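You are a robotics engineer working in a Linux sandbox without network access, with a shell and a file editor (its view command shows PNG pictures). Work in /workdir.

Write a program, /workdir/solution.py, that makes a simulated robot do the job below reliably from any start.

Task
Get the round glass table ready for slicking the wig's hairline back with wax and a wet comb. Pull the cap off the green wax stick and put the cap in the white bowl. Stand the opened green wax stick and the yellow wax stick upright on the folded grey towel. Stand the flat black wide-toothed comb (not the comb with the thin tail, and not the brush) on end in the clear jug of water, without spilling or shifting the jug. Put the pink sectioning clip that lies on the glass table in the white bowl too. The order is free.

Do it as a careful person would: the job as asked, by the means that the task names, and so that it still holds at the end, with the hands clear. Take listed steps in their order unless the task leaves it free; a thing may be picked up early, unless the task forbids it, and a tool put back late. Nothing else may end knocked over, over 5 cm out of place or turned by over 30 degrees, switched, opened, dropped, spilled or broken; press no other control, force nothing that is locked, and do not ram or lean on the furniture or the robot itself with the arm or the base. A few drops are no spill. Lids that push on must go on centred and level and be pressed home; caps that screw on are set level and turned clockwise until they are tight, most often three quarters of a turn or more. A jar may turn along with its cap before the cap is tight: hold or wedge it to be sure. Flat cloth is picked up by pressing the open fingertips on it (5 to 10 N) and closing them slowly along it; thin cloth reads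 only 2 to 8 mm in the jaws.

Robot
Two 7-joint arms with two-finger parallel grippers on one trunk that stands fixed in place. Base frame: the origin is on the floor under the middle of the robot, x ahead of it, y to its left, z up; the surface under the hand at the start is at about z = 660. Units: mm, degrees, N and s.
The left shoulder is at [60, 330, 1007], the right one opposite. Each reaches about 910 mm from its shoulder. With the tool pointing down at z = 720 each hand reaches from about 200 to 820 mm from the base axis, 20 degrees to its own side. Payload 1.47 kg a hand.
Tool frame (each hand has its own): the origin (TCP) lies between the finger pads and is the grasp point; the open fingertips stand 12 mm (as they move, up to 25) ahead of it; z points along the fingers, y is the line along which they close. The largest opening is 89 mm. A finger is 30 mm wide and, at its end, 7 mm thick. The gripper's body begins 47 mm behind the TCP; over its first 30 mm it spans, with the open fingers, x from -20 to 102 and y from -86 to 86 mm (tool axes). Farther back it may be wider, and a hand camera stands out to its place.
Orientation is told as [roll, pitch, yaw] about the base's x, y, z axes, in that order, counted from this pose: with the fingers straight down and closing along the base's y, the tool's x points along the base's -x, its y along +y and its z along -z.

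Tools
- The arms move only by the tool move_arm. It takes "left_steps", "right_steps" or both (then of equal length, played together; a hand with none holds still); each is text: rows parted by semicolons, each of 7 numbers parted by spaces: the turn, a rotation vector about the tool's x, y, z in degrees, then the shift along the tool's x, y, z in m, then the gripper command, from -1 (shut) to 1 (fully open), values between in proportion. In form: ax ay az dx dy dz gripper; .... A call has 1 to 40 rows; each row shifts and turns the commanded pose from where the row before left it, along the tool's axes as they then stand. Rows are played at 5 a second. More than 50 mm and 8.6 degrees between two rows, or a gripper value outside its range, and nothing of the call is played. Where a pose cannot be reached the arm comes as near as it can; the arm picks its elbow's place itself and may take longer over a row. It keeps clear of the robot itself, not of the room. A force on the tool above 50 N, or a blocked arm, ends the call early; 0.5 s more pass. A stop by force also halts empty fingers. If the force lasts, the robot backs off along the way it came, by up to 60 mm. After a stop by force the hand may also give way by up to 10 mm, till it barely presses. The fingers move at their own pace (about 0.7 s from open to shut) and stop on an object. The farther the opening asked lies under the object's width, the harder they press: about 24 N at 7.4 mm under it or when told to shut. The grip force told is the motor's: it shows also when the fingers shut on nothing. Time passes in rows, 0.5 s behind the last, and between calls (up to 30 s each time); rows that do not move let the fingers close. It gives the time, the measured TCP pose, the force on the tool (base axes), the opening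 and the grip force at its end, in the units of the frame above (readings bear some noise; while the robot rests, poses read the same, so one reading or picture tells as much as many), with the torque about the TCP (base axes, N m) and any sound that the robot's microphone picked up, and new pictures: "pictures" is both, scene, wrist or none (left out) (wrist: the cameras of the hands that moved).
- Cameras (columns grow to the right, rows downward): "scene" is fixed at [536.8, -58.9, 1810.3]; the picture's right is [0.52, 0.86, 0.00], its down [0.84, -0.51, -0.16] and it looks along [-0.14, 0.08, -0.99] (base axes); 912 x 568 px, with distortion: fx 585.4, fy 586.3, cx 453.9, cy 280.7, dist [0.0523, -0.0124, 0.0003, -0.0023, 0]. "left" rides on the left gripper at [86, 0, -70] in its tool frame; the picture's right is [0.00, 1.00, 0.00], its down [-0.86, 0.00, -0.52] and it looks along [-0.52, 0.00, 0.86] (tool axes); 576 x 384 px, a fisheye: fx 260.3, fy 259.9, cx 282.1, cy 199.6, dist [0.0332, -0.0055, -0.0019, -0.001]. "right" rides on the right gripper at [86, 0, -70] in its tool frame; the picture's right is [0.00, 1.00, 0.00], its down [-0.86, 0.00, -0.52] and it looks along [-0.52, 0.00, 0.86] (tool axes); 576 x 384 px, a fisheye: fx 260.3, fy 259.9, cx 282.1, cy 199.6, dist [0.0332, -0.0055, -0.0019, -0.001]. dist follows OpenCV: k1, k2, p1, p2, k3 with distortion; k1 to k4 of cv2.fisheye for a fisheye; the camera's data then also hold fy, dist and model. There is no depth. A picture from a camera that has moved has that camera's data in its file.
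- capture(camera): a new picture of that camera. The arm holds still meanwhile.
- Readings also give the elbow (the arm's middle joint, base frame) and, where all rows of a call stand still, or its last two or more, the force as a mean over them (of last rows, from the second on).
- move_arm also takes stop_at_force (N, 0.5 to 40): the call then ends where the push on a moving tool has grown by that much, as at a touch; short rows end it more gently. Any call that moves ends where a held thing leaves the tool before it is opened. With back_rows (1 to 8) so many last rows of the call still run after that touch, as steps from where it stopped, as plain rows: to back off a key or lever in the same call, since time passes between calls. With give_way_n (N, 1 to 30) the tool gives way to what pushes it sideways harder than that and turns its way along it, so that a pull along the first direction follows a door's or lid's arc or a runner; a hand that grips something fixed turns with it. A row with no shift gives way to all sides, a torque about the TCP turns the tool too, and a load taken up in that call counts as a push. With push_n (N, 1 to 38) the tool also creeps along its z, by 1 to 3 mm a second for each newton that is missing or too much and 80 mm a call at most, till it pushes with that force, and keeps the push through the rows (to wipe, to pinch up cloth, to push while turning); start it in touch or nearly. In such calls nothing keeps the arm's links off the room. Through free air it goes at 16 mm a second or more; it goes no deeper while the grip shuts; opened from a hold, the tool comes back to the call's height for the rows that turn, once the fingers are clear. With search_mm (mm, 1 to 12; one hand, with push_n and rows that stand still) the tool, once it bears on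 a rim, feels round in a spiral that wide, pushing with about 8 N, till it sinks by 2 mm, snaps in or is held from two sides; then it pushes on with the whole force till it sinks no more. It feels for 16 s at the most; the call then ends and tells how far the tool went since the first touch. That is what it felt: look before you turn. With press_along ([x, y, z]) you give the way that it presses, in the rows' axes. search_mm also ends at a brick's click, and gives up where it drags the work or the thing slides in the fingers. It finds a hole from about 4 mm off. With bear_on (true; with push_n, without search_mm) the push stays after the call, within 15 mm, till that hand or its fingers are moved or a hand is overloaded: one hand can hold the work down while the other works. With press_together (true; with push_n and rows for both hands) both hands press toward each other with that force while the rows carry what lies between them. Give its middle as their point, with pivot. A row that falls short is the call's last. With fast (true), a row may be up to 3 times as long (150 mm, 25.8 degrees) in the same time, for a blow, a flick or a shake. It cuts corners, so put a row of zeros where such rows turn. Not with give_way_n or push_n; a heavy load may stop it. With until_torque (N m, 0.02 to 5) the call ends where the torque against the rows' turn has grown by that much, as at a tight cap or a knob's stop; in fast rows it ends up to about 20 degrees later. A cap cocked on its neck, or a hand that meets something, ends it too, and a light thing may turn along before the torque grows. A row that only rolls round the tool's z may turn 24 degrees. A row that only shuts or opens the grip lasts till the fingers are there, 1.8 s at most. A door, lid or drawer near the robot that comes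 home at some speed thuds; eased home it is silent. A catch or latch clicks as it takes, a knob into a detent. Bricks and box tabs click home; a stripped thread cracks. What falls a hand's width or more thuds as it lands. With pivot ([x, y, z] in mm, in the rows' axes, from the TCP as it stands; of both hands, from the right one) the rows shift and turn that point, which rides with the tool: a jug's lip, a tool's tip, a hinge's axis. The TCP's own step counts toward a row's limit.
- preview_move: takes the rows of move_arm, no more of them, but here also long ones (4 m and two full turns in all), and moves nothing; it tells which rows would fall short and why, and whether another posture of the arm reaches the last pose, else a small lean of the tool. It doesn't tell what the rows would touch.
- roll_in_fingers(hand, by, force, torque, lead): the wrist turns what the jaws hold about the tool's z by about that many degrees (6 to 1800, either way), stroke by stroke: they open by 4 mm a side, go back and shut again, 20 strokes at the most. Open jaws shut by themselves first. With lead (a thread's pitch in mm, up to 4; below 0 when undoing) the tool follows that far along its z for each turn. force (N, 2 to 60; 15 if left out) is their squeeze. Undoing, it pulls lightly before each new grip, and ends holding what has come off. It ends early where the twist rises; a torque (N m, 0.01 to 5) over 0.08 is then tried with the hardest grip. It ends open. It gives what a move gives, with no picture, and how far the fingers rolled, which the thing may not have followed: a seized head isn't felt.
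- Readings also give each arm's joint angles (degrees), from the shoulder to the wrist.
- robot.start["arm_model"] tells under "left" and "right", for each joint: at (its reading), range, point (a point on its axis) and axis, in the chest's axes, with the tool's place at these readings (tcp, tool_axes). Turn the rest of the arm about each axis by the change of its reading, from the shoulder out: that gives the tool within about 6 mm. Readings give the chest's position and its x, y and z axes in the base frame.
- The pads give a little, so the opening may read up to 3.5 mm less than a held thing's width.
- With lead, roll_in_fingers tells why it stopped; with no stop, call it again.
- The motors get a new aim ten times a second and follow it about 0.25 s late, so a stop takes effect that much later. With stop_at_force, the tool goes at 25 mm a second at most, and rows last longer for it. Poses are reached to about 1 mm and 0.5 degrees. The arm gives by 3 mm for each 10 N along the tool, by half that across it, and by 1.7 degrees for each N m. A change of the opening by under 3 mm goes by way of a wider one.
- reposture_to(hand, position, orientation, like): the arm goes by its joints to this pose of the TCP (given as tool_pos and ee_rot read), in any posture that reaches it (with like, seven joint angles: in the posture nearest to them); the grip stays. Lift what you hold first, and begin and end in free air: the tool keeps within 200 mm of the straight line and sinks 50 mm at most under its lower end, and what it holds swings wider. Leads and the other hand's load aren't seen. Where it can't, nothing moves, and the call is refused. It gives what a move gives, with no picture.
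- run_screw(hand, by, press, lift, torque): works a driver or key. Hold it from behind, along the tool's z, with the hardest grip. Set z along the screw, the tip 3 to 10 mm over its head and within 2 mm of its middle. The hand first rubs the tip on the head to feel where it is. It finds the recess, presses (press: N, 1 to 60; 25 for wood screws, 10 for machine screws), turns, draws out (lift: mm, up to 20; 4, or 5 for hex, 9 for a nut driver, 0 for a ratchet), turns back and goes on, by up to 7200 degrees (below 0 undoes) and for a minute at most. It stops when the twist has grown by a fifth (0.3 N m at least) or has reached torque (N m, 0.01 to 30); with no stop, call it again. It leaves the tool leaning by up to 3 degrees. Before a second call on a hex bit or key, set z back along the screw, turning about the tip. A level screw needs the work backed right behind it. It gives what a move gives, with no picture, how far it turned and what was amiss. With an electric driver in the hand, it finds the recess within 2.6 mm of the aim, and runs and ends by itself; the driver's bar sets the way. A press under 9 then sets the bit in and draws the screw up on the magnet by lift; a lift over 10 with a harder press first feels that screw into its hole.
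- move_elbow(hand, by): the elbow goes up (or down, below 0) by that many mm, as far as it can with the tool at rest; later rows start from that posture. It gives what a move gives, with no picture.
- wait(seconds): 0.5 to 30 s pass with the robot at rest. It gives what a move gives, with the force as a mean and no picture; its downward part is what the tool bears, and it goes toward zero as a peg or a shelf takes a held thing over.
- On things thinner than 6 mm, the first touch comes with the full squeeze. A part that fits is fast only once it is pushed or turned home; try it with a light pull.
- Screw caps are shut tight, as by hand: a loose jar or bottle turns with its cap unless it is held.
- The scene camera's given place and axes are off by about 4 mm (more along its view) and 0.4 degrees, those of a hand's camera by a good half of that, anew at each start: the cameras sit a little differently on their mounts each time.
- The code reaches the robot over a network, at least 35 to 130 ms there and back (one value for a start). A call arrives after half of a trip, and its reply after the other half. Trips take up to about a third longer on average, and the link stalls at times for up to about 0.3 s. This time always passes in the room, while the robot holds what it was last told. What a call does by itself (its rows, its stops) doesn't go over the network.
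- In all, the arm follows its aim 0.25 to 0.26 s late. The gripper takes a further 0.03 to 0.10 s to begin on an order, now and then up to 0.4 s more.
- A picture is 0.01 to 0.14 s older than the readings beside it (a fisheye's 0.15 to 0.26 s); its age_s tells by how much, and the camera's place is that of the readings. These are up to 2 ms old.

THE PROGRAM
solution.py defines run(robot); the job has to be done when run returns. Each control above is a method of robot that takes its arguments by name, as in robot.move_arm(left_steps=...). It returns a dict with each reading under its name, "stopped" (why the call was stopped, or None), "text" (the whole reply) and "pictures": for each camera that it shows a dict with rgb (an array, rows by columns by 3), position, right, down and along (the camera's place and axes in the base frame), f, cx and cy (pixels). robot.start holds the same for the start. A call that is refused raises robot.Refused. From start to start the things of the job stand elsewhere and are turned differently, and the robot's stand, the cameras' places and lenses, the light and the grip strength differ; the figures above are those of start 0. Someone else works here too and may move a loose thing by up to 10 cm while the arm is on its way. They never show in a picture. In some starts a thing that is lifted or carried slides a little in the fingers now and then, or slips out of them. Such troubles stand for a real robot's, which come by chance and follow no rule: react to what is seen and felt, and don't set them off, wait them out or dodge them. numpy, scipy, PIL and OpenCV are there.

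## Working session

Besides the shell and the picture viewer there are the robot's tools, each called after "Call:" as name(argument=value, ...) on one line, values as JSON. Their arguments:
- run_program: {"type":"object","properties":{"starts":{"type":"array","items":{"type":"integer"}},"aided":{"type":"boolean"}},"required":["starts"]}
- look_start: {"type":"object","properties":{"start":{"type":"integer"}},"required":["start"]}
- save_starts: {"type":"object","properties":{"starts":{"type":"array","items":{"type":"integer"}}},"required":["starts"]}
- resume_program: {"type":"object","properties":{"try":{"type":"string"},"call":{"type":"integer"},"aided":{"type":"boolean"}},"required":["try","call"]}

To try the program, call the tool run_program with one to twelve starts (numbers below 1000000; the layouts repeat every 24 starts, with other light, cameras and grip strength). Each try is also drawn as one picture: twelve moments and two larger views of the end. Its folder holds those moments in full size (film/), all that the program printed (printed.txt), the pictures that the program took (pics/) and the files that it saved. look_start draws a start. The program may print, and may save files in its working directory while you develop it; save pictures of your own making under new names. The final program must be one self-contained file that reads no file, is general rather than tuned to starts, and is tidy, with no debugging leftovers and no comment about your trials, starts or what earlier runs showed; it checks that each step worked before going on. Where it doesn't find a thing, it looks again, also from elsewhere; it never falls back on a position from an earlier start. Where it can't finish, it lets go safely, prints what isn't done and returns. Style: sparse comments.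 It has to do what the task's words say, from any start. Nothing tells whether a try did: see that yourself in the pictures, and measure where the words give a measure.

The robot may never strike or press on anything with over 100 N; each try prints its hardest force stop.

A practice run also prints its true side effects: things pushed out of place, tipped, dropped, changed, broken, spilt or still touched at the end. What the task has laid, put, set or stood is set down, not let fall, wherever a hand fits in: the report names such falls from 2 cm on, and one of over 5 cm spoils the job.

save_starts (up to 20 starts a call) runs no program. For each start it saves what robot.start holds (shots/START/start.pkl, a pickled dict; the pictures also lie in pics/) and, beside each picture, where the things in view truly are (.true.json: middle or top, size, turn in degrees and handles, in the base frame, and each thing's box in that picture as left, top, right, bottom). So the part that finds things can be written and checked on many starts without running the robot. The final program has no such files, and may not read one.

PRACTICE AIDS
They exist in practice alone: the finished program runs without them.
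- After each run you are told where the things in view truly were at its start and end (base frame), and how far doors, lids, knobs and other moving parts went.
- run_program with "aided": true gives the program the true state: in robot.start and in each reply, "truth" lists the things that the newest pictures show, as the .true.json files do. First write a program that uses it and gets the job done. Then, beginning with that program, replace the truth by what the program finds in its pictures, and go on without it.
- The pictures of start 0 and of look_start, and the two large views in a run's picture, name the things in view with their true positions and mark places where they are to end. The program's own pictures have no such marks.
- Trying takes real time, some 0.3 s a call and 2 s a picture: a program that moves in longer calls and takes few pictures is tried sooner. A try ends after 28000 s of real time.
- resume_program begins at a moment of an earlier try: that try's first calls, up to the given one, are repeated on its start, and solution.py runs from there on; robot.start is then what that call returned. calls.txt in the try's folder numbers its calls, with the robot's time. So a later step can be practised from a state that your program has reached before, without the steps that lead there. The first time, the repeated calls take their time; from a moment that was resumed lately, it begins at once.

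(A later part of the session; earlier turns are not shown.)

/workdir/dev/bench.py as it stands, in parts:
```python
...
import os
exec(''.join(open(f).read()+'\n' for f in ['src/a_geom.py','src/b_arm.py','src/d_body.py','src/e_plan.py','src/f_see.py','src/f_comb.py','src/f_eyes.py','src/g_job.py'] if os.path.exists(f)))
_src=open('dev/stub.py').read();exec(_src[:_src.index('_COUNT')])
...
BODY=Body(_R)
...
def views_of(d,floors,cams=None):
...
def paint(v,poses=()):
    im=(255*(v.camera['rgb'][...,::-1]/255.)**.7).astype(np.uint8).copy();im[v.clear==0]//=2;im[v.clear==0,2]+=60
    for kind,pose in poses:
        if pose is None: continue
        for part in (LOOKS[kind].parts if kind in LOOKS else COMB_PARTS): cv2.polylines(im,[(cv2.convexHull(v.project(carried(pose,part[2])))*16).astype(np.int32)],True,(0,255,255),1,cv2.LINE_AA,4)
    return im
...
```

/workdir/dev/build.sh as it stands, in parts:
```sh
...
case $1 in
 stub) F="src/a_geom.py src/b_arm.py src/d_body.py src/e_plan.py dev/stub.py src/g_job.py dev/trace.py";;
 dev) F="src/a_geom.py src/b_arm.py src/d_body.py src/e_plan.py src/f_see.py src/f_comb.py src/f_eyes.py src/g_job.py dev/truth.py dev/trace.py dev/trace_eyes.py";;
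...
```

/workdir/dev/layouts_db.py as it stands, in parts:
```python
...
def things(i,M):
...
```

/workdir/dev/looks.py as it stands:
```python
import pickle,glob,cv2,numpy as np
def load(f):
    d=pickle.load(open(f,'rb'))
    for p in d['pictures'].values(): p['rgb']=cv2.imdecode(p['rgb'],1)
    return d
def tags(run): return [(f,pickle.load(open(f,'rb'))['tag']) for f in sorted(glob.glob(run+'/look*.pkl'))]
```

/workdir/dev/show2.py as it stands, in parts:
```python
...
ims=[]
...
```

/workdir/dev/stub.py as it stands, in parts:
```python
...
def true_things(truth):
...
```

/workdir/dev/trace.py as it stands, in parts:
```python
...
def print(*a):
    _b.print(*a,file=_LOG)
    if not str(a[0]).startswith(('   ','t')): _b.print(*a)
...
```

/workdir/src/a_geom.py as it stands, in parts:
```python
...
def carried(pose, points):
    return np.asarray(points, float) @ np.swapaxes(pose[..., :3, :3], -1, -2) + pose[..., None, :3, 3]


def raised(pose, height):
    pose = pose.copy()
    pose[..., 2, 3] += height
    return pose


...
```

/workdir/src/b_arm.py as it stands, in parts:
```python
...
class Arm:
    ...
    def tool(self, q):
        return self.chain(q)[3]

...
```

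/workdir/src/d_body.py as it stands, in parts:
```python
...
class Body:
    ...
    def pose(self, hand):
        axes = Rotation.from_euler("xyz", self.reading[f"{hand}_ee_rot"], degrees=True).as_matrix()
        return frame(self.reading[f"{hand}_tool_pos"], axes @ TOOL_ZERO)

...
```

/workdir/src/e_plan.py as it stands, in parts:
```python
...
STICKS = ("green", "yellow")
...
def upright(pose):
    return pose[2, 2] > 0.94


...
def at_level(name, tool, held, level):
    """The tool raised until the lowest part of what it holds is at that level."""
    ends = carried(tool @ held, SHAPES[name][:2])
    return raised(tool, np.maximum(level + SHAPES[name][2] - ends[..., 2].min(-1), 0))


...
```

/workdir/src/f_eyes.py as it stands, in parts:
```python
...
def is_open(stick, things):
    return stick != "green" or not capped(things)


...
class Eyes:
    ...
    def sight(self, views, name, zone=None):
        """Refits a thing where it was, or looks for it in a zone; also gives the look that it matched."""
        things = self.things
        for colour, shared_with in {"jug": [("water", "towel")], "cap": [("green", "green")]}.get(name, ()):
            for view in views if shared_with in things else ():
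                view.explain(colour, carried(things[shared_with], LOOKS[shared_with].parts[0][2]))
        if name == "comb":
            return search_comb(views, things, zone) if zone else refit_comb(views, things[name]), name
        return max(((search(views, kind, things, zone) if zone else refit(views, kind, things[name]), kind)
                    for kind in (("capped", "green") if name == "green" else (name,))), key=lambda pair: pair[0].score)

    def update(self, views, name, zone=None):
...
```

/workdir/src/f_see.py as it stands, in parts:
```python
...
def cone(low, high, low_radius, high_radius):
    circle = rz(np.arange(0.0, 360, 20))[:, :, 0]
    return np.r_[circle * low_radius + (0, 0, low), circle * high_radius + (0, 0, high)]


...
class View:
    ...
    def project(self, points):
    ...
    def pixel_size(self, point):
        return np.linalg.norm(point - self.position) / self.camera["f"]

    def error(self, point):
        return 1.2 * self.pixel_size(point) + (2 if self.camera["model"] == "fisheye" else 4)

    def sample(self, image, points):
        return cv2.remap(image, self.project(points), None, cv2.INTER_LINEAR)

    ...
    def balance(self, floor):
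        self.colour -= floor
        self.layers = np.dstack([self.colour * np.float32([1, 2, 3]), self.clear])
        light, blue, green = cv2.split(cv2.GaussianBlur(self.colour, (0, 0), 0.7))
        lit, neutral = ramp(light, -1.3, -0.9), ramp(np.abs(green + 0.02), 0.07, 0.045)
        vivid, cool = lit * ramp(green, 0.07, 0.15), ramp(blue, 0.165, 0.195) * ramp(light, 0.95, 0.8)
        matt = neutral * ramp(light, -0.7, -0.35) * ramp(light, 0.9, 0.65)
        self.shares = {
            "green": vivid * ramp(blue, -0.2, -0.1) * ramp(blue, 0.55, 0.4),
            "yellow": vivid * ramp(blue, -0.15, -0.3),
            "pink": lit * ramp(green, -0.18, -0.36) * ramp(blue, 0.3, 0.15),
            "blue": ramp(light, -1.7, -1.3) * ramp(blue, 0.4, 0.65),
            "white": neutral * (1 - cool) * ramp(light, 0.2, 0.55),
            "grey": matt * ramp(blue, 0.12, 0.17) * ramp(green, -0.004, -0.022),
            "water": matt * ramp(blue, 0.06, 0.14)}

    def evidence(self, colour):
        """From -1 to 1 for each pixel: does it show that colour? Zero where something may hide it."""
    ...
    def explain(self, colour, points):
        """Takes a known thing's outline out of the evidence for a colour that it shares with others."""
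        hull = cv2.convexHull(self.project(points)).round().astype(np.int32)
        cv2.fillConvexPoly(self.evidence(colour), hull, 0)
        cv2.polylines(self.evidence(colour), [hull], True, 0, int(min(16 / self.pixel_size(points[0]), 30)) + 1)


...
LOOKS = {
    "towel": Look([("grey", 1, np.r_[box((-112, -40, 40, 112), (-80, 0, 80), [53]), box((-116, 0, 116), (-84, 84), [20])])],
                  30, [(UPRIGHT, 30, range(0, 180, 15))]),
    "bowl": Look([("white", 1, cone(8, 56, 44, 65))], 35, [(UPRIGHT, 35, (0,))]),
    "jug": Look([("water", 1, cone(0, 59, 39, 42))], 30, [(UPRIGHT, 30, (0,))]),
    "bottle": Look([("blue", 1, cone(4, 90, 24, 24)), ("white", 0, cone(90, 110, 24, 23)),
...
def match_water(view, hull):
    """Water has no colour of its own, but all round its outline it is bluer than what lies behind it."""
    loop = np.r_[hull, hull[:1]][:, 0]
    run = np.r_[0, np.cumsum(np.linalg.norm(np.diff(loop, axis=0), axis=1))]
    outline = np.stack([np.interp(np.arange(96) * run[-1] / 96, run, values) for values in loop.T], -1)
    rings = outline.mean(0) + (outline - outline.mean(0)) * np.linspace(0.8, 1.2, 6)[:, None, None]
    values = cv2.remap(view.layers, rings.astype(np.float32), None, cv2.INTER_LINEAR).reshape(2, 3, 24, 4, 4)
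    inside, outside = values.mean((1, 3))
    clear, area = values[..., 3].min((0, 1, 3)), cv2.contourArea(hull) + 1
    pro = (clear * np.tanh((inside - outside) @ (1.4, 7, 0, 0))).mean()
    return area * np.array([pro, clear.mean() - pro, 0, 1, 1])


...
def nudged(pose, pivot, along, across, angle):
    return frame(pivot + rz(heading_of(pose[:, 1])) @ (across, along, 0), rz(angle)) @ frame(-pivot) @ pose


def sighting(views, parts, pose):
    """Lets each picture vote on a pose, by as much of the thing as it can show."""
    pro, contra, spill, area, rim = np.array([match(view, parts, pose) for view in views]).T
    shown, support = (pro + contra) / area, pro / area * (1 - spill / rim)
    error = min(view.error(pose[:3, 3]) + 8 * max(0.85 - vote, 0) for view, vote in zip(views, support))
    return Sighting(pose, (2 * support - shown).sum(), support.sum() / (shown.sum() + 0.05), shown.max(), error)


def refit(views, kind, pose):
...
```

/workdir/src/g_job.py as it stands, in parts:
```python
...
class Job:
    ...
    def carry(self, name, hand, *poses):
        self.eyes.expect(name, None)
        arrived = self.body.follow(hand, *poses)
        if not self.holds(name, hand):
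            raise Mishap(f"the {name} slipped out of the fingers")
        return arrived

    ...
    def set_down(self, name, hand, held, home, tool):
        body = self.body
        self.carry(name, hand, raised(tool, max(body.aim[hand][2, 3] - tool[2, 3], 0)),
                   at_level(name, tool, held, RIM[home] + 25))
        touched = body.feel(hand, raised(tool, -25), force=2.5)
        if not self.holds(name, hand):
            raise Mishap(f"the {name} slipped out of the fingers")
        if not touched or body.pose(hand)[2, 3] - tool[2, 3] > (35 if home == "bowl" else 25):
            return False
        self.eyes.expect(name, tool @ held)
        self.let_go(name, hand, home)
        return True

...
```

```bash
cd /workdir && cat dev/show2.py; cat > dev/b_73.py <<'E'
exec(open('dev/bench.py').read())
run='runs/016_start73';fl={};views_of(load(run+'/look00.pkl'),fl)
d=load(run+'/look30.pkl');K=true_things(d['truth'].values());vs=views_of(d,fl);ims=[]
for v in vs:
    s=refit([v],'jug',K['jug']);t=sighting([v],LOOKS['jug'].parts,K['jug'])
    print(v.name,v.position.round(),'fit q%.2f s%.2f'%(s.quality,s.seen),None if s.pose is None else s.pose[:2,3].round(),'true q%.2f s%.2f'%(t.quality,t.seen),K['jug'][:2,3])
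    c=v.project(K['jug'][:3,3]+(0,0,40)).astype(int);im=paint(v,[('jug',s.pose)]);im=cv2.copyMakeBorder(im,90,90,90,90,0)
    c=np.clip(c,0,[im.shape[1]-181,im.shape[0]-181]);ims.append(cv2.resize(im[c[1]:c[1]+180,c[0]:c[0]+180],None,fx=2.5,fy=2.5,interpolation=cv2.INTER_CUBIC))
cv2.imwrite('out/m.png',np.hstack(ims))
E
python dev/b_73.py
```

```text
exec(open('dev/bench.py').read())
# usage: RUN/NN/kind ... : every view of that look, cropped round the thing; truth in red, fit in yellow
ims=[]
for a in sys.argv[1:]:
    run,l,kind=a.split('/');run='runs/'+run;fl={};K={}
    for f,t in tags(run):
        K.update(true_things(pickle.load(open(f,'rb'))['truth'].values()))
        if not fl: views_of(load(f),fl)
        if 'look'+l in f: break
    d=load(f);vs=views_of(d,fl);n='green' if kind=='capped' else kind;c=t.split()[-1]
    for v in vs:
        if c in K and c!='comb':
            for p in LOOKS[c].parts: v.hide_hull(carried(K[c],p[2]))
        parts=LOOKS[kind].parts if kind!='comb' else COMB_PARTS
        s=refit([v],kind,K[n]) if kind!='comb' else refit_comb([v],K[n]);c0=v.project(K[n][None,:3,3]+(0,0,40))[0];h=int(min(130/v.pixel_size(K[n][:3,3]),190))
        if s.pose is None: continue
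        im=paint(v,[(kind,s.pose)]);cl=classes(v) if kind!='jug' else cv2.cvtColor(np.clip(v.layers@np.float32([1.4,7,0,0])*50+128,0,255).astype(np.uint8),cv2.COLOR_GRAY2BGR)
        for p in parts: cv2.polylines(cl,[(cv2.convexHull(v.project(carried(K[n],p[2])))*16).astype(np.int32)],True,(0,0,255),1,cv2.LINE_AA,4)
        o=[cv2.resize(cv2.getRectSubPix(i,(2*h,2*h),tuple(map(float,c0))),(280,280),interpolation=cv2.INTER_CUBIC) for i in (im,cl)]
        cv2.putText(o[0],'%s %s %s q%.2f s%.2f'%(a[9:],v.name[0],(s.pose-K[n])[:2,3].round(),s.quality,s.seen),(2,14),0,.42,(0,255,255),1,cv2.LINE_AA);ims+=o
cv2.imwrite('out/m.png',mont(ims,4,1))
scene [ 575. -129. 1713.] fit q0.37 s0.38 [ 678. -376.] true q0.31 s0.34 [ 681.66044443 -373.4278761 ]
left [ 408.  444. 1171.] fit q0.76 s1.00 [ 672. -395.] true q0.50 s1.00 [ 681.66044443 -373.4278761 ]
right [ 695. -351. 1095.] fit q0.73 s0.21 [ 691. -380.] true q0.62 s0.21 [ 681.66044443 -373.4278761 ]
```

View /workdir/out/m.png

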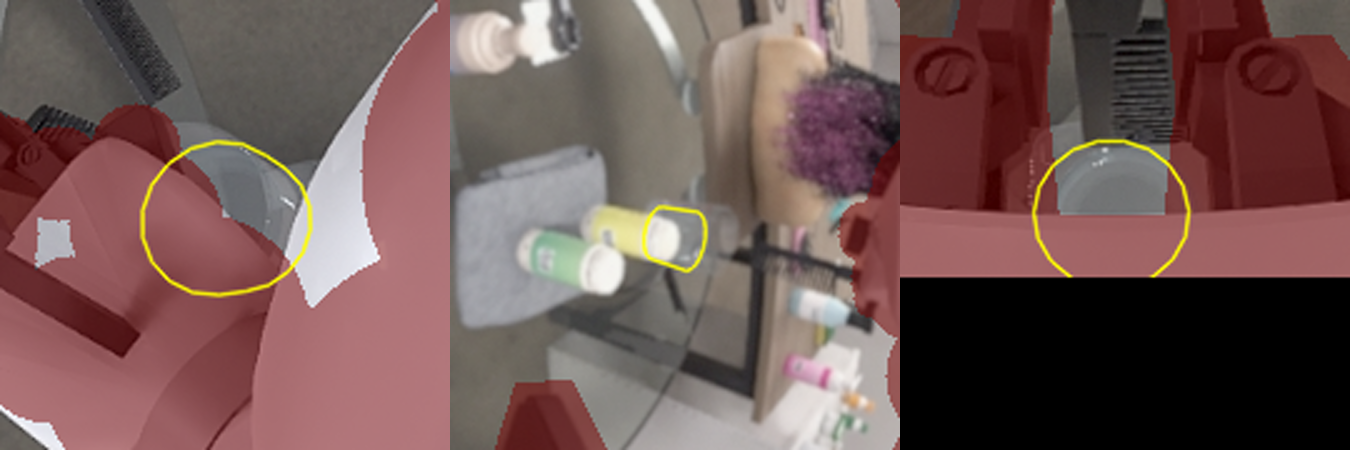

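```bash
cd /workdir && cat dev/b_survey.py dev/b_close.py dev/b_search.py; (python dev/b_survey.py 0 2 > /tmp/s0_old.txt & python dev/b_survey.py 1 2 > /tmp/s1_old.txt; wait); tail -n 30 /tmp/s0_old.txt /tmp/s1_old.txt
```

```text
# first survey through the real Eyes class, on recorded pictures
exec(open('dev/bench.py').read())
class Replay:
    start=_st
    def capture(s,camera): return {'pictures':{camera:s.d['pictures'][camera]}}
def first_survey(d):
    r=Replay();r.d=d;b=Body(r);b.reading=d;e=Eyes(b);e.visit=lambda *a:None;Q={};sight=e.sight
    def s2(views,name,zone=None):
        o=sight(views,name,zone);Q[name]=o[0];return o
    e.sight=s2;e.survey();return e,Q
if __name__=='__main__':
  runs=sorted(set(RUNS+glob.glob('runs/01[1-9]_*')+glob.glob('runs/0[2-9]?_*')))[int(sys.argv[1])::int(sys.argv[2])]
  for run in runs:
    if not os.path.exists(run+'/look00.pkl'): continue
    d=load(run+'/look00.pkl');T=true_things(d['truth'].values());t0=time.time();e,Q=first_survey(d);line='%-12s %3.0f %3.0f'%(run[5:],*e.scene_shift[:2])
    for n in THINGS:
        if n!='cap': line+=' | %s %s %.2f'%(n[:3],'--' if n not in e.things else ' ?' if n not in T else '%2.0f'%np.hypot(*(e.things[n][:2,3]-T[n][:2,3])),Q[n].quality)
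    print(line,'C' if capped(e.things) else 'NOCAP','%.0fs'%(time.time()-t0))
exec(open('dev/b_search.py').read().split("if __name__")[0])
rng=np.random.default_rng(0);R=collections.defaultdict(list)
for run in RUNS:
    fl={};K={};i=0;last=None
    for f,t in tags(run)[:40]:
        d=load(f);K.update(true_things(d['truth'].values()))
        if t=='survey' and not fl: views_of(d,fl)
        if t in('survey','tour'): continue
        h,n,c=t.split();i=i+1 if t==last else 0;last=t
        if n=='comb' or n not in K: continue
        vs=views_of(d,fl);kind='capped' if n=='green' and capped(K) else n
        for v in vs:
            v.explain('water',carried(K['towel'],LOOKS['towel'].parts[0][2]))
            if c!='-' and c in K and c!='comb':
                for p in LOOKS[c].parts: v.hide_hull(carried(K[c],p[2]))
                v.maps={}
        s=refit(vs,kind,nudged(K[n],K[n][:3,3],*rng.normal(0,5,2),rng.normal(0,3)));e=err(kind,s.pose,K[n])
        R[kind,i%3].append((e[0],abs(e[1]),s.quality,s.seen,s.error,f[5:-4]))
for k,v in sorted(R.items()):
    a=np.array([x[:5] for x in v]);print(k,len(v),'err med %.1f p90 %.1f max %.1f ang max %.1f | q min %.2f med %.2f seen min %.2f med %.2f errest %.1f'%(np.median(a[:,0]),np.percentile(a[:,0],90),a[:,0].max(),a[:,1].max(),a[:,2].min(),np.median(a[:,2]),a[:,3].min(),np.median(a[:,3]),np.median(a[:,4])),v[a[:,0].argmax()][5],v[a[:,2].argmin()][5])
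exec(open('dev/bench.py').read())
def err(kind,a,b):
    if a is None: return 999,0
    m=LOOKS[kind].middle
    d=np.linalg.norm(carried(a,[(0,0,m)])[0]-carried(b,[(0,0,m)])[0]);ang=0
    if kind in('towel','clip'): ang=wrap(2*(heading_of(a[:,0])-heading_of(b[:,0])))/2
    return d,ang
if __name__=='__main__':
  for run in RUNS:
    d=load(run+'/look00.pkl');t0=time.time();vs=views_of(d,{});T=true_things(d['truth'].values());things={};line=run[5:]+' v%.1f'%(time.time()-t0)
    for kind in('towel','bowl','jug','bottle','yellow','capped','clip'):
        s=search(vs,kind,things);n='green' if kind=='capped' else kind
        if s.pose is not None: things[n]=s.pose
        if kind=='towel':
            for v in vs: v.explain('water',carried(s.pose,LOOKS[kind].parts[0][2]))
        e=err(kind,s.pose,T[n]) if n in T else (-1,0)
        line+=' | %s %3.0f%s q%.2f v%.1f'%(kind[:3],e[0],'/%.0f'%e[1] if e[1] else '',s.quality,s.score)
    print(line,'%.1fs'%(time.time()-t0))
==> /tmp/s0_old.txt <==
008_start0     7   4 | tow  5 0.76 | bow  5 0.86 | jug  4 0.87 | bot  ? 0.67 | yel  3 0.73 | gre  4 0.91 | cli  4 0.73 | com  3 0.73 C 12s
009_start2    10   6 | tow  7 0.84 | bow  4 0.78 | jug  4 0.89 | bot  8 0.68 | yel  5 0.73 | gre  4 0.91 | cli  5 0.87 | com  5 0.75 C 14s
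009_start4     2  10 | tow  6 0.84 | bow  3 0.80 | jug  4 0.89 | bot  ? 0.68 | yel  3 0.79 | gre  4 0.87 | cli  5 0.82 | com  3 0.74 C 10s
009_start6    -3   4 | tow  2 0.83 | bow  4 0.75 | jug  1 0.83 | bot 13 0.69 | yel  4 0.70 | gre  2 0.83 | cli  4 0.73 | com  4 0.73 C 11s
009_start8    -1  -4 | tow  3 0.75 | bow  2 0.84 | jug  4 0.82 | bot  ? 0.73 | yel  2 0.78 | gre  1 0.91 | cli  1 0.76 | com  1 0.62 C 10s
010_start15    2   8 | tow  4 0.81 | bow  4 0.81 | jug  4 0.91 | bot  ? 0.71 | yel  4 0.69 | gre  4 0.80 | cli  5 0.77 | com  2 0.75 C 10s
010_start19   -2   4 | tow  6 0.85 | bow  4 0.81 | jug  6 0.88 | bot  7 0.78 | yel  5 0.70 | gre  4 0.89 | cli  4 0.87 | com  4 0.75 C 9s
010_start3    -2   4 | tow  4 0.87 | bow  2 0.75 | jug  3 0.89 | bot  3 0.69 | yel  3 0.78 | gre  2 0.90 | cli  2 0.82 | com  2 0.65 C 9s
010_start9     2   8 | tow  3 0.84 | bow  3 0.76 | jug  3 0.88 | bot  4 0.71 | yel  3 0.77 | gre  4 0.89 | cli  1 0.80 | com  2 0.60 C 9s
011_start49  -16   7 | tow  5 0.79 | bow  3 0.86 | jug  1 0.85 | bot  ? 0.66 | yel  5 0.74 | gre  1 0.81 | cli  3 0.79 | com  2 0.73 C 9s
012_start50   -3  -3 | tow  6 0.80 | bow  6 0.78 | jug  4 0.83 | bot  6 0.69 | yel  4 0.71 | gre  4 0.83 | cli  5 0.84 | com  7 0.72 C 9s
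012_start52   -1   2 | tow  5 0.85 | bow  1 0.83 | jug  1 0.90 | bot  ? 0.62 | yel  1 0.78 | gre  1 0.90 | cli  4 0.85 | com  8 0.72 C 10s
012_start54   -1  11 | tow  6 0.85 | bow  3 0.76 | jug  3 0.87 | bot 13 0.65 | yel  5 0.69 | gre  3 0.87 | cli  4 0.86 | com  5 0.66 C 9s
013_start56   -6  -2 | tow  4 0.72 | bow  5 0.85 | jug  4 0.81 | bot  ? 0.65 | yel  9 0.76 | gre  6 0.90 | cli  7 0.72 | com  6 0.75 C 8s
013_start58    4   2 | tow  5 0.87 | bow  6 0.85 | jug  5 0.89 | bot  ? 0.67 | yel  5 0.75 | gre  4 0.89 | cli  6 0.83 | com  6 0.65 C 9s
014_start60   10   7 | tow  7 0.77 | bow  6 0.81 | jug  6 0.81 | bot  ? 0.72 | yel  5 0.77 | gre  4 0.86 | cli  9 0.86 | com  2 0.76 C 9s
014_start62    1  -3 | tow  2 0.88 | bow  2 0.75 | jug  2 0.88 | bot  9 0.74 | yel  4 0.73 | gre  2 0.85 | cli  4 0.83 | com  3 0.60 C 9s
015_start64    4   4 | tow  5 0.81 | bow  6 0.88 | jug  2 0.88 | bot  ? 0.65 | yel  3 0.76 | gre  3 0.88 | cli  3 0.85 | com  1 0.75 C 9s
015_start66   -4   2 | tow  5 0.86 | bow  2 0.72 | jug  2 0.84 | bot  7 0.67 | yel  1 0.71 | gre  2 0.85 | cli  2 0.85 | com  8 0.79 C 9s
016_start68    2  -1 | tow  3 0.76 | bow  2 0.74 | jug  2 0.89 | bot  6 0.65 | yel  3 0.79 | gre  2 0.88 | cli  3 0.85 | com  3 0.81 C 8s
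016_start70    2   2 | tow  6 0.86 | bow  5 0.77 | jug  4 0.91 | bot  ? 0.65 | yel  4 0.77 | gre  4 0.88 | cli  4 0.84 | com  2 0.73 C 8s
016_start72    2 -10 | tow  3 0.76 | bow  3 0.84 | jug  3 0.89 | bot  ? 0.71 | yel  3 0.77 | gre  2 0.89 | cli  2 0.71 | com  2 0.75 C 9s
016_start74    0  -2 | tow  5 0.84 | bow  4 0.77 | jug  4 0.88 | bot  7 0.64 | yel  5 0.73 | gre  4 0.87 | cli  5 0.84 | com  5 0.64 C 8s
016_start76   -4   2 | tow  5 0.86 | bow  5 0.82 | jug  4 0.92 | bot  ? 0.67 | yel  8 0.77 | gre  7 0.90 | cli  6 0.81 | com  2 0.73 C 8s
016_start78    8   1 | tow  6 0.83 | bow  6 0.77 | jug  2 0.86 | bot 24 0.81 | yel  5 0.68 | gre  4 0.84 | cli  6 0.82 | com  5 0.65 C 8s

==> /tmp/s1_old.txt <==
009_start1     5   8 | tow  2 0.77 | bow  2 0.88 | jug  4 0.85 | bot  ? 0.68 | yel  3 0.74 | gre  1 0.91 | cli  3 0.79 | com  3 0.53 C 11s
009_start3    -2   4 | tow  4 0.86 | bow  2 0.76 | jug  4 0.89 | bot  2 0.69 | yel  3 0.77 | gre  2 0.89 | cli  2 0.83 | com  2 0.65 C 14s
009_start5     6   1 | tow  2 0.84 | bow  4 0.70 | jug  2 0.84 | bot 10 0.72 | yel  2 0.71 | gre  1 0.87 | cli  2 0.82 | com  3 0.60 C 10s
009_start7     8  -2 | tow  5 0.83 | bow  4 0.71 | jug  4 0.88 | bot  4 0.68 | yel  7 0.75 | gre  4 0.86 | cli  6 0.82 | com  5 0.79 C 11s
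010_start11    4  -2 | tow  3 0.86 | bow  3 0.78 | jug  4 0.93 | bot  5 0.73 | yel  5 0.78 | gre  4 0.88 | cli  4 0.85 | com  6 0.83 C 10s
010_start17   -5   5 | tow  3 0.82 | bow  2 0.81 | jug  2 0.91 | bot  ? 0.70 | yel  2 0.73 | gre  3 0.87 | cli  1 0.80 | com  2 0.69 C 11s
010_start23   10  -4 | tow  7 0.83 | bow  5 0.75 | jug  6 0.92 | bot 14 0.65 | yel  6 0.62 | gre  5 0.88 | cli  5 0.86 | com  5 0.79 C 9s
010_start5     6   1 | tow  1 0.84 | bow  4 0.72 | jug  2 0.84 | bot  9 0.71 | yel  2 0.71 | gre  1 0.88 | cli  2 0.82 | com  4 0.58 C 8s
011_start48   12  13 | tow  4 0.78 | bow  5 0.82 | jug  4 0.89 | bot  ? 0.70 | yel  4 0.71 | gre  4 0.82 | cli  3 0.72 | com  4 0.73 C 9s
012_start49  -16   6 | tow  5 0.79 | bow  1 0.85 | jug  2 0.85 | bot  ? 0.67 | yel  5 0.75 | gre  2 0.81 | cli  4 0.80 | com  1 0.74 C 9s
012_start51    7  -2 | tow  4 0.84 | bow  4 0.78 | jug  4 0.87 | bot  3 0.68 | yel  4 0.75 | gre  3 0.89 | cli  3 0.83 | com  4 0.70 C 9s
012_start53   -1   8 | tow  3 0.86 | bow  5 0.74 | jug  4 0.89 | bot 23 0.79 | yel  6 0.67 | gre  5 0.85 | cli  3 0.84 | com  5 0.61 C 8s
013_start55    3   6 | tow  1 0.82 | bow  3 0.74 | jug  1 0.88 | bot  3 0.69 | yel  3 0.79 | gre  2 0.92 | cli  4 0.79 | com  3 0.79 C 8s
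013_start57    8   5 | tow  4 0.85 | bow  3 0.77 | jug  3 0.89 | bot  6 0.68 | yel  3 0.72 | gre  4 0.88 | cli  3 0.79 | com  4 0.73 C 9s
014_start59    7   9 | tow  6 0.88 | bow  5 0.77 | jug  5 0.92 | bot  8 0.66 | yel  5 0.76 | gre  6 0.88 | cli  6 0.85 | com  4 0.77 C 8s
014_start61    3   0 | tow  2 0.84 | bow  2 0.75 | jug  3 0.87 | bot  1 0.73 | yel  3 0.80 | gre  2 0.89 | cli  3 0.79 | com  2 0.66 C 9s
015_start63    2   9 | tow  6 0.84 | bow  4 0.84 | jug  4 0.90 | bot  ? 0.71 | yel  5 0.72 | gre  4 0.79 | cli  6 0.77 | com  2 0.75 C 9s
015_start65   -2  -3 | tow  7 0.87 | bow  0 0.72 | jug  1 0.74 | bot  ? 0.66 | yel  2 0.72 | gre  1 0.82 | cli  3 0.74 | com  5 0.71 C 9s
015_start67   -7  -4 | tow  6 0.83 | bow  6 0.71 | jug  1 0.84 | bot  9 0.73 | yel  3 0.73 | gre  4 0.65 | cli  2 0.76 | com  9 0.79 C 9s
016_start69   -2  -3 | tow  0 0.86 | bow  2 0.75 | jug  3 0.89 | bot  6 0.76 | yel  4 0.70 | gre  3 0.89 | cli  2 0.81 | com  2 0.71 C 8s
016_start71    8   1 | tow  3 0.83 | bow  2 0.76 | jug  3 0.89 | bot  4 0.67 | yel  4 0.77 | gre  2 0.92 | cli  4 0.84 | com  2 0.82 C 9s
016_start73    5  12 | tow  5 0.76 | bow  6 0.82 | jug  5 0.75 | bot  ? 0.68 | yel  4 0.69 | gre  4 0.91 | cli  2 0.85 | com  6 0.53 C 8s
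016_start75   12  -4 | tow  3 0.85 | bow  2 0.72 | jug  3 0.90 | bot  6 0.73 | yel  4 0.78 | gre  2 0.85 | cli  1 0.83 | com  4 0.60 C 9s
016_start77    8  11 | tow  7 0.85 | bow  8 0.72 | jug  6 0.87 | bot 19 0.70 | yel  5 0.70 | gre  5 0.86 | cli  4 0.83 | com  9 0.74 C 8s
016_start79    5  -8 | tow  4 0.85 | bow  2 0.74 | jug  3 0.89 | bot  6 0.70 | yel  3 0.76 | gre  3 0.86 | cli  5 0.82 | com  2 0.78 C 8s
```

```bash
cd /workdir && cat > dev/b_jug2.py <<'E'
exec(open('dev/bench.py').read())
rng=np.random.default_rng(0);R=[]
for run in sorted(glob.glob('runs/01[26]_*')):
    fl={};K={}
    for f,t in tags(run):
        K.update(true_things(pickle.load(open(f,'rb'))['truth'].values()))
        if not fl: views_of(load(f),fl)
        if not('jug comb' in t or t=='survey' and int(f[-6:-4])>18): continue
        d=load(f);vs=views_of(d,fl);e=Eyes(BODY);e.things.update(K);e.things['jug']=nudged(K['jug'],K['jug'][:3,3],*rng.normal(0,4,2),0)
        for i,views in enumerate([vs]+[[v] for v in vs]):
            s=e.sight(views,'jug')[0]
            if s.pose is not None: R.append(((t=='survey')*2+(i>0),np.hypot(*(s.pose-K['jug'])[:2,3]),s.quality,s.seen,s.error,f[9:-4]))
for k,n in enumerate(('carry all','carry single','survey all','survey single')):
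    v=[r for r in R if r[0]==k];a=np.array([r[1:5] for r in v]);ok=a[:,1]>.55
    print(n,len(v),'ok',ok.sum(),'gone',((a[:,1]<.43)&(a[:,2]>.6)).sum(),'err',np.percentile(a[ok,0],[50,90,100]).round(1),'q',np.percentile(a[:,1],[0,10,50]).round(2),'override',[(r[5],round(r[1]),round(r[4])) for r in v if r[2]>.55 and r[1]>2*r[4]+2])
E
python dev/b_jug2.py
python - <<'E'
def sub(f,a,b):
    s=open(f).read();assert s.count(a)==1,(f,a);open(f,'w').write(s.replace(a,b))
sub('src/f_see.py','''        return 1.2 * self.pixel_size(point) + (2 if self.camera["model"] == "fisheye" else 4)
''','''        """How far off a place on the table may be, as told from this picture."""
        slant = np.linalg.norm(point - self.position) / max(self.position[2] - point[2], 1)
        return 1.2 * self.pixel_size(point) * slant + (2 if self.camera["model"] == "fisheye" else 4)
''')
sub('src/f_see.py','''    values = cv2.remap(view.layers, rings.astype(np.float32), None, cv2.INTER_LINEAR).reshape(2, 3, 24, 4, 4)
    inside, outside = values.mean((1, 3))
    clear, area = values[..., 3].min((0, 1, 3)), cv2.contourArea(hull) + 1
    pro = (clear * np.tanh((inside - outside) @ (1.4, 7, 0, 0))).mean()
''','''    colour, evidence = (cv2.remap(image, rings.astype(np.float32), None, cv2.INTER_LINEAR).reshape(2, 3, 24, 4, -1)
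                        for image in (view.colour, view.evidence("water")))
    inside, outside = colour.mean((1, 3))
    clear, area = evidence.min((0, 1, 3, 4)), cv2.contourArea(hull) + 1
    pro = (clear * np.tanh((inside - outside) @ (1.4, 14, 0))).mean()
''') if 0 else None
sub('src/f_see.py','''    values = cv2.remap(view.layers, rings.astype(np.float32), None, cv2.INTER_LINEAR).reshape(2, 3, 24, 4, 4)
    inside, outside = values.mean((1, 3))
    clear, area = values[..., 3].min((0, 1, 3)), cv2.contourArea(hull) + 1
    pro = (clear * np.tanh((inside - outside) @ (1.4, 7, 0, 0))).mean()
''','''    colour, clear = (cv2.remap(image, rings.astype(np.float32), None, cv2.INTER_LINEAR).reshape(2, 3, 24, 4, -1)
                     for image in (view.colour, view.unexplained))
    inside, outside = colour.mean((1, 3))
    clear, area = clear.min((0, 1, 3, 4)), cv2.contourArea(hull) + 1
    pro = (clear * np.tanh((inside - outside) @ (1.4, 14, 0))).mean()
''')
sub('src/f_see.py','''        """Takes a known thing's outline out of the evidence for a colour that it shares with others."""
        hull = cv2.convexHull(self.project(points)).round().astype(np.int32)
        cv2.fillConvexPoly(self.evidence(colour), hull, 0)
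        cv2.polylines(self.evidence(colour), [hull], True, 0, int(min(16 / self.pixel_size(points[0]), 30)) + 1)
''','''        """Takes a known thing's outline out of the evidence for a colour that it could be mistaken for."""
        hull = cv2.convexHull(self.project(points)).round().astype(np.int32)
        for image in (self.evidence(colour), self.unexplained):
            cv2.fillConvexPoly(image, hull, 0)
            cv2.polylines(image, [hull], True, 0, int(min(16 / self.pixel_size(points[0]), 30)) + 1)
''')
sub('src/f_see.py','''        self.layers = np.dstack([self.colour * np.float32([1, 2, 3]), self.clear])
''','''        self.layers, self.unexplained = np.dstack([self.colour * np.float32([1, 2, 3]), self.clear]), self.clear.copy()
''')
sub('src/f_eyes.py','''        for colour, shared_with in {"jug": [("water", "towel")], "cap": [("green", "green")]}.get(name, ()):
            for view in views if shared_with in things else ():
                view.explain(colour, carried(things[shared_with], LOOKS[shared_with].parts[0][2]))
''','''        for view, other in product(views, things.keys() & DECOYS.get(name, ())):
            corners = np.concatenate([part[2] for part in LOOKS[other].parts])
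            view.explain(LOOKS[name].parts[0][0], carried(things[other], corners))
''')
sub('src/f_eyes.py','''PLAIN = ''','''DECOYS = {"jug": ("towel", "bowl", "bottle", "yellow", "green"), "cap": ("green",)}
PLAIN = ''')
E
python dev/b_jug2.py
```

```text
carry all 27 ok 27 gone 0 err [ 7.1 24.9 26.8] q [0.68 0.73 0.76] override [('start49/look32', 23, 7), ('start73/look30', 27, 7), ('start73/look31', 22, 7), ('start73/look32', 21, 7), ('start73/look41', 23, 7), ('start73/look42', 24, 7), ('start73/look43', 26, 7), ('start73/look48', 26, 7), ('start73/look49', 23, 7), ('start73/look50', 24, 7)]
carry single 70 ok 67 gone 0 err [ 9.5 24.1 74.8] q [-0.16  0.62  0.77] override [('start49/look32', 23, 7), ('start68/look28', 16, 7), ('start73/look30', 26, 11), ('start73/look30', 18, 7), ('start73/look31', 75, 11), ('start73/look31', 22, 7), ('start73/look32', 41, 12), ('start73/look32', 21, 7), ('start73/look41', 23, 7), ('start73/look41', 41, 10), ('start73/look42', 24, 7), ('start73/look43', 26, 7), ('start73/look48', 26, 7), ('start73/look49', 23, 7), ('start73/look50', 24, 7), ('start73/look55', 22, 7)]
survey all 69 ok 69 gone 0 err [ 5.   7.  10.4] q [0.63 0.72 0.83] override []
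survey single 207 ok 207 gone 0 err [ 6.  12.4 32.1] q [0.59 0.77 0.86] override [('start49/look19', 21, 7), ('start49/look19', 27, 7), ('start49/look24', 20, 7), ('start49/look24', 27, 7), ('start49/look28', 20, 7), ('start49/look33', 24, 7), ('start49/look33', 32, 7), ('start50/look24', 13, 5), ('start73/look22', 22, 7), ('start73/look26', 19, 7), ('start73/look33', 26, 7), ('start73/look37', 23, 7), ('start73/look44', 18, 7), ('start73/look51', 19, 7), ('start73/look56', 26, 7)]
carry all 27 ok 23 gone 0 err [ 6.1 16.8 31.7] q [0.47 0.53 0.74] override [('start73/look31', 31, 12), ('start73/look50', 32, 11)]
carry single 70 ok 67 gone 0 err [ 8.6 32.4 74.8] q [-0.16  0.62  0.77] override [('start68/look28', 16, 7), ('start73/look30', 26, 11), ('start73/look31', 75, 11), ('start73/look32', 41, 12), ('start73/look41', 41, 10)]
survey all 69 ok 69 gone 0 err [ 4.8  7.1 11.4] q [0.63 0.73 0.83] override []
survey single 207 ok 206 gone 0 err [ 6.  11.4 33.2] q [0.55 0.76 0.86] override [('start49/look19', 21, 8), ('start49/look24', 20, 8), ('start49/look28', 20, 8), ('start49/look33', 24, 8)]
```

```bash
cd /workdir && python - <<'E'
def sub(f,a,b):
    s=open(f).read();assert s.count(a)==1,(f,a);open(f,'w').write(s.replace(a,b))
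sub('src/f_see.py','''    error = min(view.error(pose[:3, 3]) + 8 * max(0.85 - vote, 0) for view, vote in zip(views, support))
''','''    error = min([view.error(pose[:3, 3]) for view in views] + np.interp(support, (0, 0.35, 0.85), (25, 4, 0)))
''')
sub('src/g_job.py','''        self.carry(name, hand, raised(tool, max(body.aim[hand][2, 3] - tool[2, 3], 0)),
                   at_level(name, tool, held, RIM[home] + 25))
''','''        above = raised(tool, max(body.aim[hand][2, 3] - tool[2, 3], 0))
        if not self.carry(name, hand, above, at_level(name, tool, held, RIM[home] + 25)):
            return False
''')
E
python dev/b_jug2.py | head -1; grep -h -A1 "yellow -" runs/016_start7[06]/log.txt | cut -c1-150; python dev/show2.py 016_start70/12/yellow 016_start76/15/yellow 016_start70/13/yellow 016_start76/14/yellow
```

```text
carry all 27 ok 23 gone 0 err [ 6.1 16.8 31.7] q [0.47 0.53 0.74] override []
   look11 right yellow - t145 cpu30 shift [2. 2. 0.]
      yellow: yellow q0.84 s0.87 v0.7 e4.4 -> at [ 638. -321.  660.] ERR 2
   look12 right yellow - t148 cpu30 shift [2. 2. 0.]
      yellow: yellow q0.02 s0.60 v-0.6 e9.8 -> LOST
--
   look14 right yellow - t166 cpu35 shift [2. 2. 0.]
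      yellow: yellow q0.86 s0.86 v0.7 e4.3 -> at [ 637. -321.  660.] ERR 1
   look15 right yellow - t169 cpu35 shift [2. 2. 0.]
      yellow: yellow q0.01 s0.68 v-0.7 e9.9 -> LOST
--
   look17 right yellow - t186 cpu40 shift [2. 2. 0.]
      yellow: yellow q0.86 s0.85 v0.7 e4.4 -> at [ 636. -324.  660.] ERR 2
   look18 right yellow - t188 cpu40 shift [2. 2. 0.]
      yellow: yellow q0.78 s0.80 v0.5 e4.7 -> kept ERR 2
   look19 right yellow - t190 cpu41 shift [2. 2. 0.]
      yellow: yellow q0.80 s0.83 v0.6 e4.1 -> at [ 636. -324.  660.] ERR 2
--
   look11 right yellow - t142 cpu28 shift [-4.  2.  0.]
      yellow: yellow q0.83 s0.72 v0.6 e5.4 -> at [ 635. -325.  660.] ERR 3
   look12 right yellow - t145 cpu28 shift [-4.  2.  0.]
      yellow: yellow q0.00 s0.79 v-0.8 e9.9 -> LOST
--
   look14 right yellow - t161 cpu33 shift [-4.  2.  0.]
      yellow: yellow q0.85 s0.78 v0.6 e4.9 -> at [ 638. -324.  660.] ERR 3
   look15 right yellow - t163 cpu33 shift [-4.  2.  0.]
      yellow: yellow q0.00 s0.98 v-1.0 e9.9 -> LOST
--
   look17 right yellow - t180 cpu38 shift [-4.  2.  0.]
      yellow: yellow q0.83 s0.77 v0.6 e5.1 -> at [ 635. -319.  660.] ERR 3
   look18 right yellow - t182 cpu38 shift [-4.  2.  0.]
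      yellow: yellow q0.79 s0.76 v0.5 e4.8 -> at [ 636. -318.  660.] ERR 4
   look19 right yellow - t184 cpu38 shift [-4.  2.  0.]
      yellow: yellow q0.78 s0.78 v0.5 e4.6 -> at [ 635. -318.  660.] ERR 4
```

View /workdir/out/m.png

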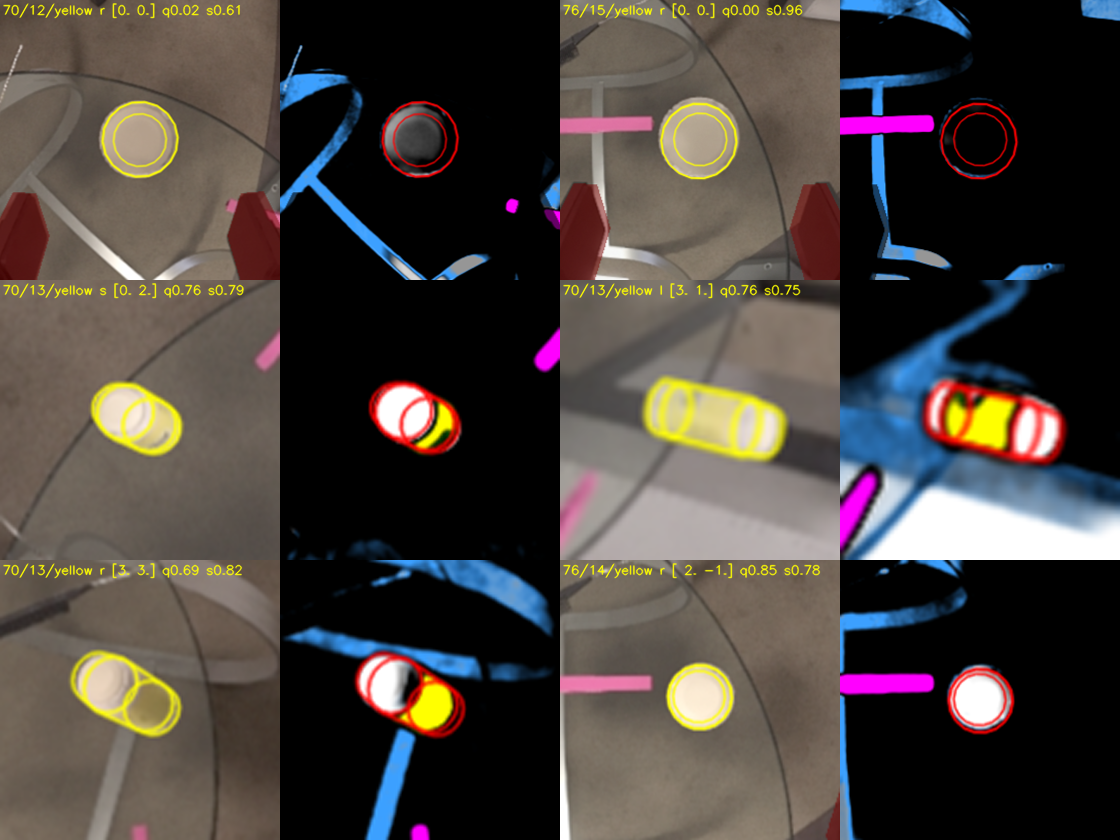

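```bash
cd /workdir && cat > dev/b_shade.py <<'E'
exec(open('dev/bench.py').read())
np.set_printoptions(precision=2,suppress=True)
R=[]
for run in sorted(glob.glob('runs/01[2-6]_*')):
    fl={};K={}
    for f,t in tags(run):
        K.update(true_things(pickle.load(open(f,'rb'))['truth'].values()))
        if not fl: views_of(load(f),fl)
        w=t.split()
        if len(w)==3 and w[1] in STICKS and w[2]=='-' and upright(K[w[1]]) and is_open(w[1],K):
            v=views_of(load(f),fl)[0];P=K[w[1]];h=110 if w[1]=='yellow' else 105
            top=np.median(v.sample(v.colour,carried(P,cone(h,h,6,12))[None])[0],0)
            ring=carried(P,cone(h,h,40,55))[None];ring=np.median(v.sample(v.colour,ring)[v.sample(v.clear,ring)>.99],0)
            s=refit([v],w[1],P);R.append((top[0],f[9:-4],w[1],top,ring,'q%.2f'%s.quality,'e%.1f'%np.hypot(*(s.pose-P)[:2,3])))
R.sort(key=lambda r:r[0])
for r in R[:25]: print(*r[1:])
print(len(R),np.percentile([r[0] for r in R],[10,25,50]))
E
python dev/b_shade.py
```

```text
start76/look15 yellow [0.08 0.   0.01] [-0.6 -0.   0. ] q0.00 e0.0
start76/look12 yellow [0.22 0.   0.01] [-0.44  0.   -0.  ] q0.01 e0.0
start70/look15 yellow [ 0.24 -0.   -0.  ] [-0.49 -0.01 -0.  ] q0.01 e0.0
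start70/look12 yellow [ 0.28 -0.   -0.  ] [-0.43 -0.   -0.  ] q0.02 e0.0
start68/look13 yellow [ 0.32 -0.01  0.  ] [-0.27  0.03 -0.01] q0.28 e7.5
start58/look12 yellow [0.36 0.02 0.  ] [-0.6  -0.   -0.01] q0.37 e9.0
start57/look17 yellow [ 0.39 -0.01  0.  ] [-0.31 -0.01 -0.01] q0.37 e3.8
start64/look13 yellow [ 0.4   0.03 -0.  ] [-0.56 -0.01 -0.  ] q0.50 e5.5
start57/look16 yellow [ 0.4  -0.01  0.  ] [-0.31 -0.01 -0.  ] q0.54 e1.7
start50/look13 yellow [ 0.41 -0.01  0.01] [-0.24  0.02 -0.02] q0.78 e3.8
start68/look12 yellow [ 0.41 -0.    0.  ] [-0.32  0.01 -0.01] q0.60 e4.6
start64/look12 yellow [ 0.44  0.03 -0.  ] [-0.52  0.   -0.01] q0.70 e2.4
start63/look12 yellow [ 0.44 -0.06  0.  ] [-0.2  -0.04 -0.01] q0.59 e3.0
start63/look11 yellow [ 0.45 -0.06  0.  ] [-0.27 -0.04  0.  ] q0.61 e2.2
start56/look17 yellow [ 0.47  0.03 -0.  ] [-0.65 -0.04 -0.02] q0.73 e3.7
start77/look13 yellow [ 0.47 -0.    0.01] [-0.17  0.02 -0.  ] q0.78 e1.7
start52/look15 yellow [0.47 0.03 0.  ] [-0.46 -0.02 -0.01] q0.70 e1.1
start56/look16 yellow [ 0.49  0.03 -0.  ] [-0.61 -0.01 -0.02] q0.80 e3.7
start75/look13 yellow [ 0.5  -0.01  0.01] [-0.19  0.   -0.01] q0.83 e2.7
start52/look13 yellow [0.51 0.03 0.  ] [-0.68 -0.   -0.01] q0.68 e1.7
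start53/look13 yellow [0.52 0.01 0.01] [-0.17  0.03 -0.  ] q0.76 e4.6
start77/look12 yellow [0.52 0.   0.01] [-0.23  0.02  0.  ] q0.86 e2.4
start72/look08 green [ 0.52  0.04 -0.02] [-0.26 -0.03  0.01] q0.83 e2.1
start58/look11 yellow [ 0.52  0.02 -0.  ] [-0.5  -0.   -0.01] q0.89 e3.1
start65/look66 yellow [ 0.52 -0.03  0.01] [-0.09 -0.01  0.01] q0.75 e5.3
212 [0.52 0.62 0.87]
```

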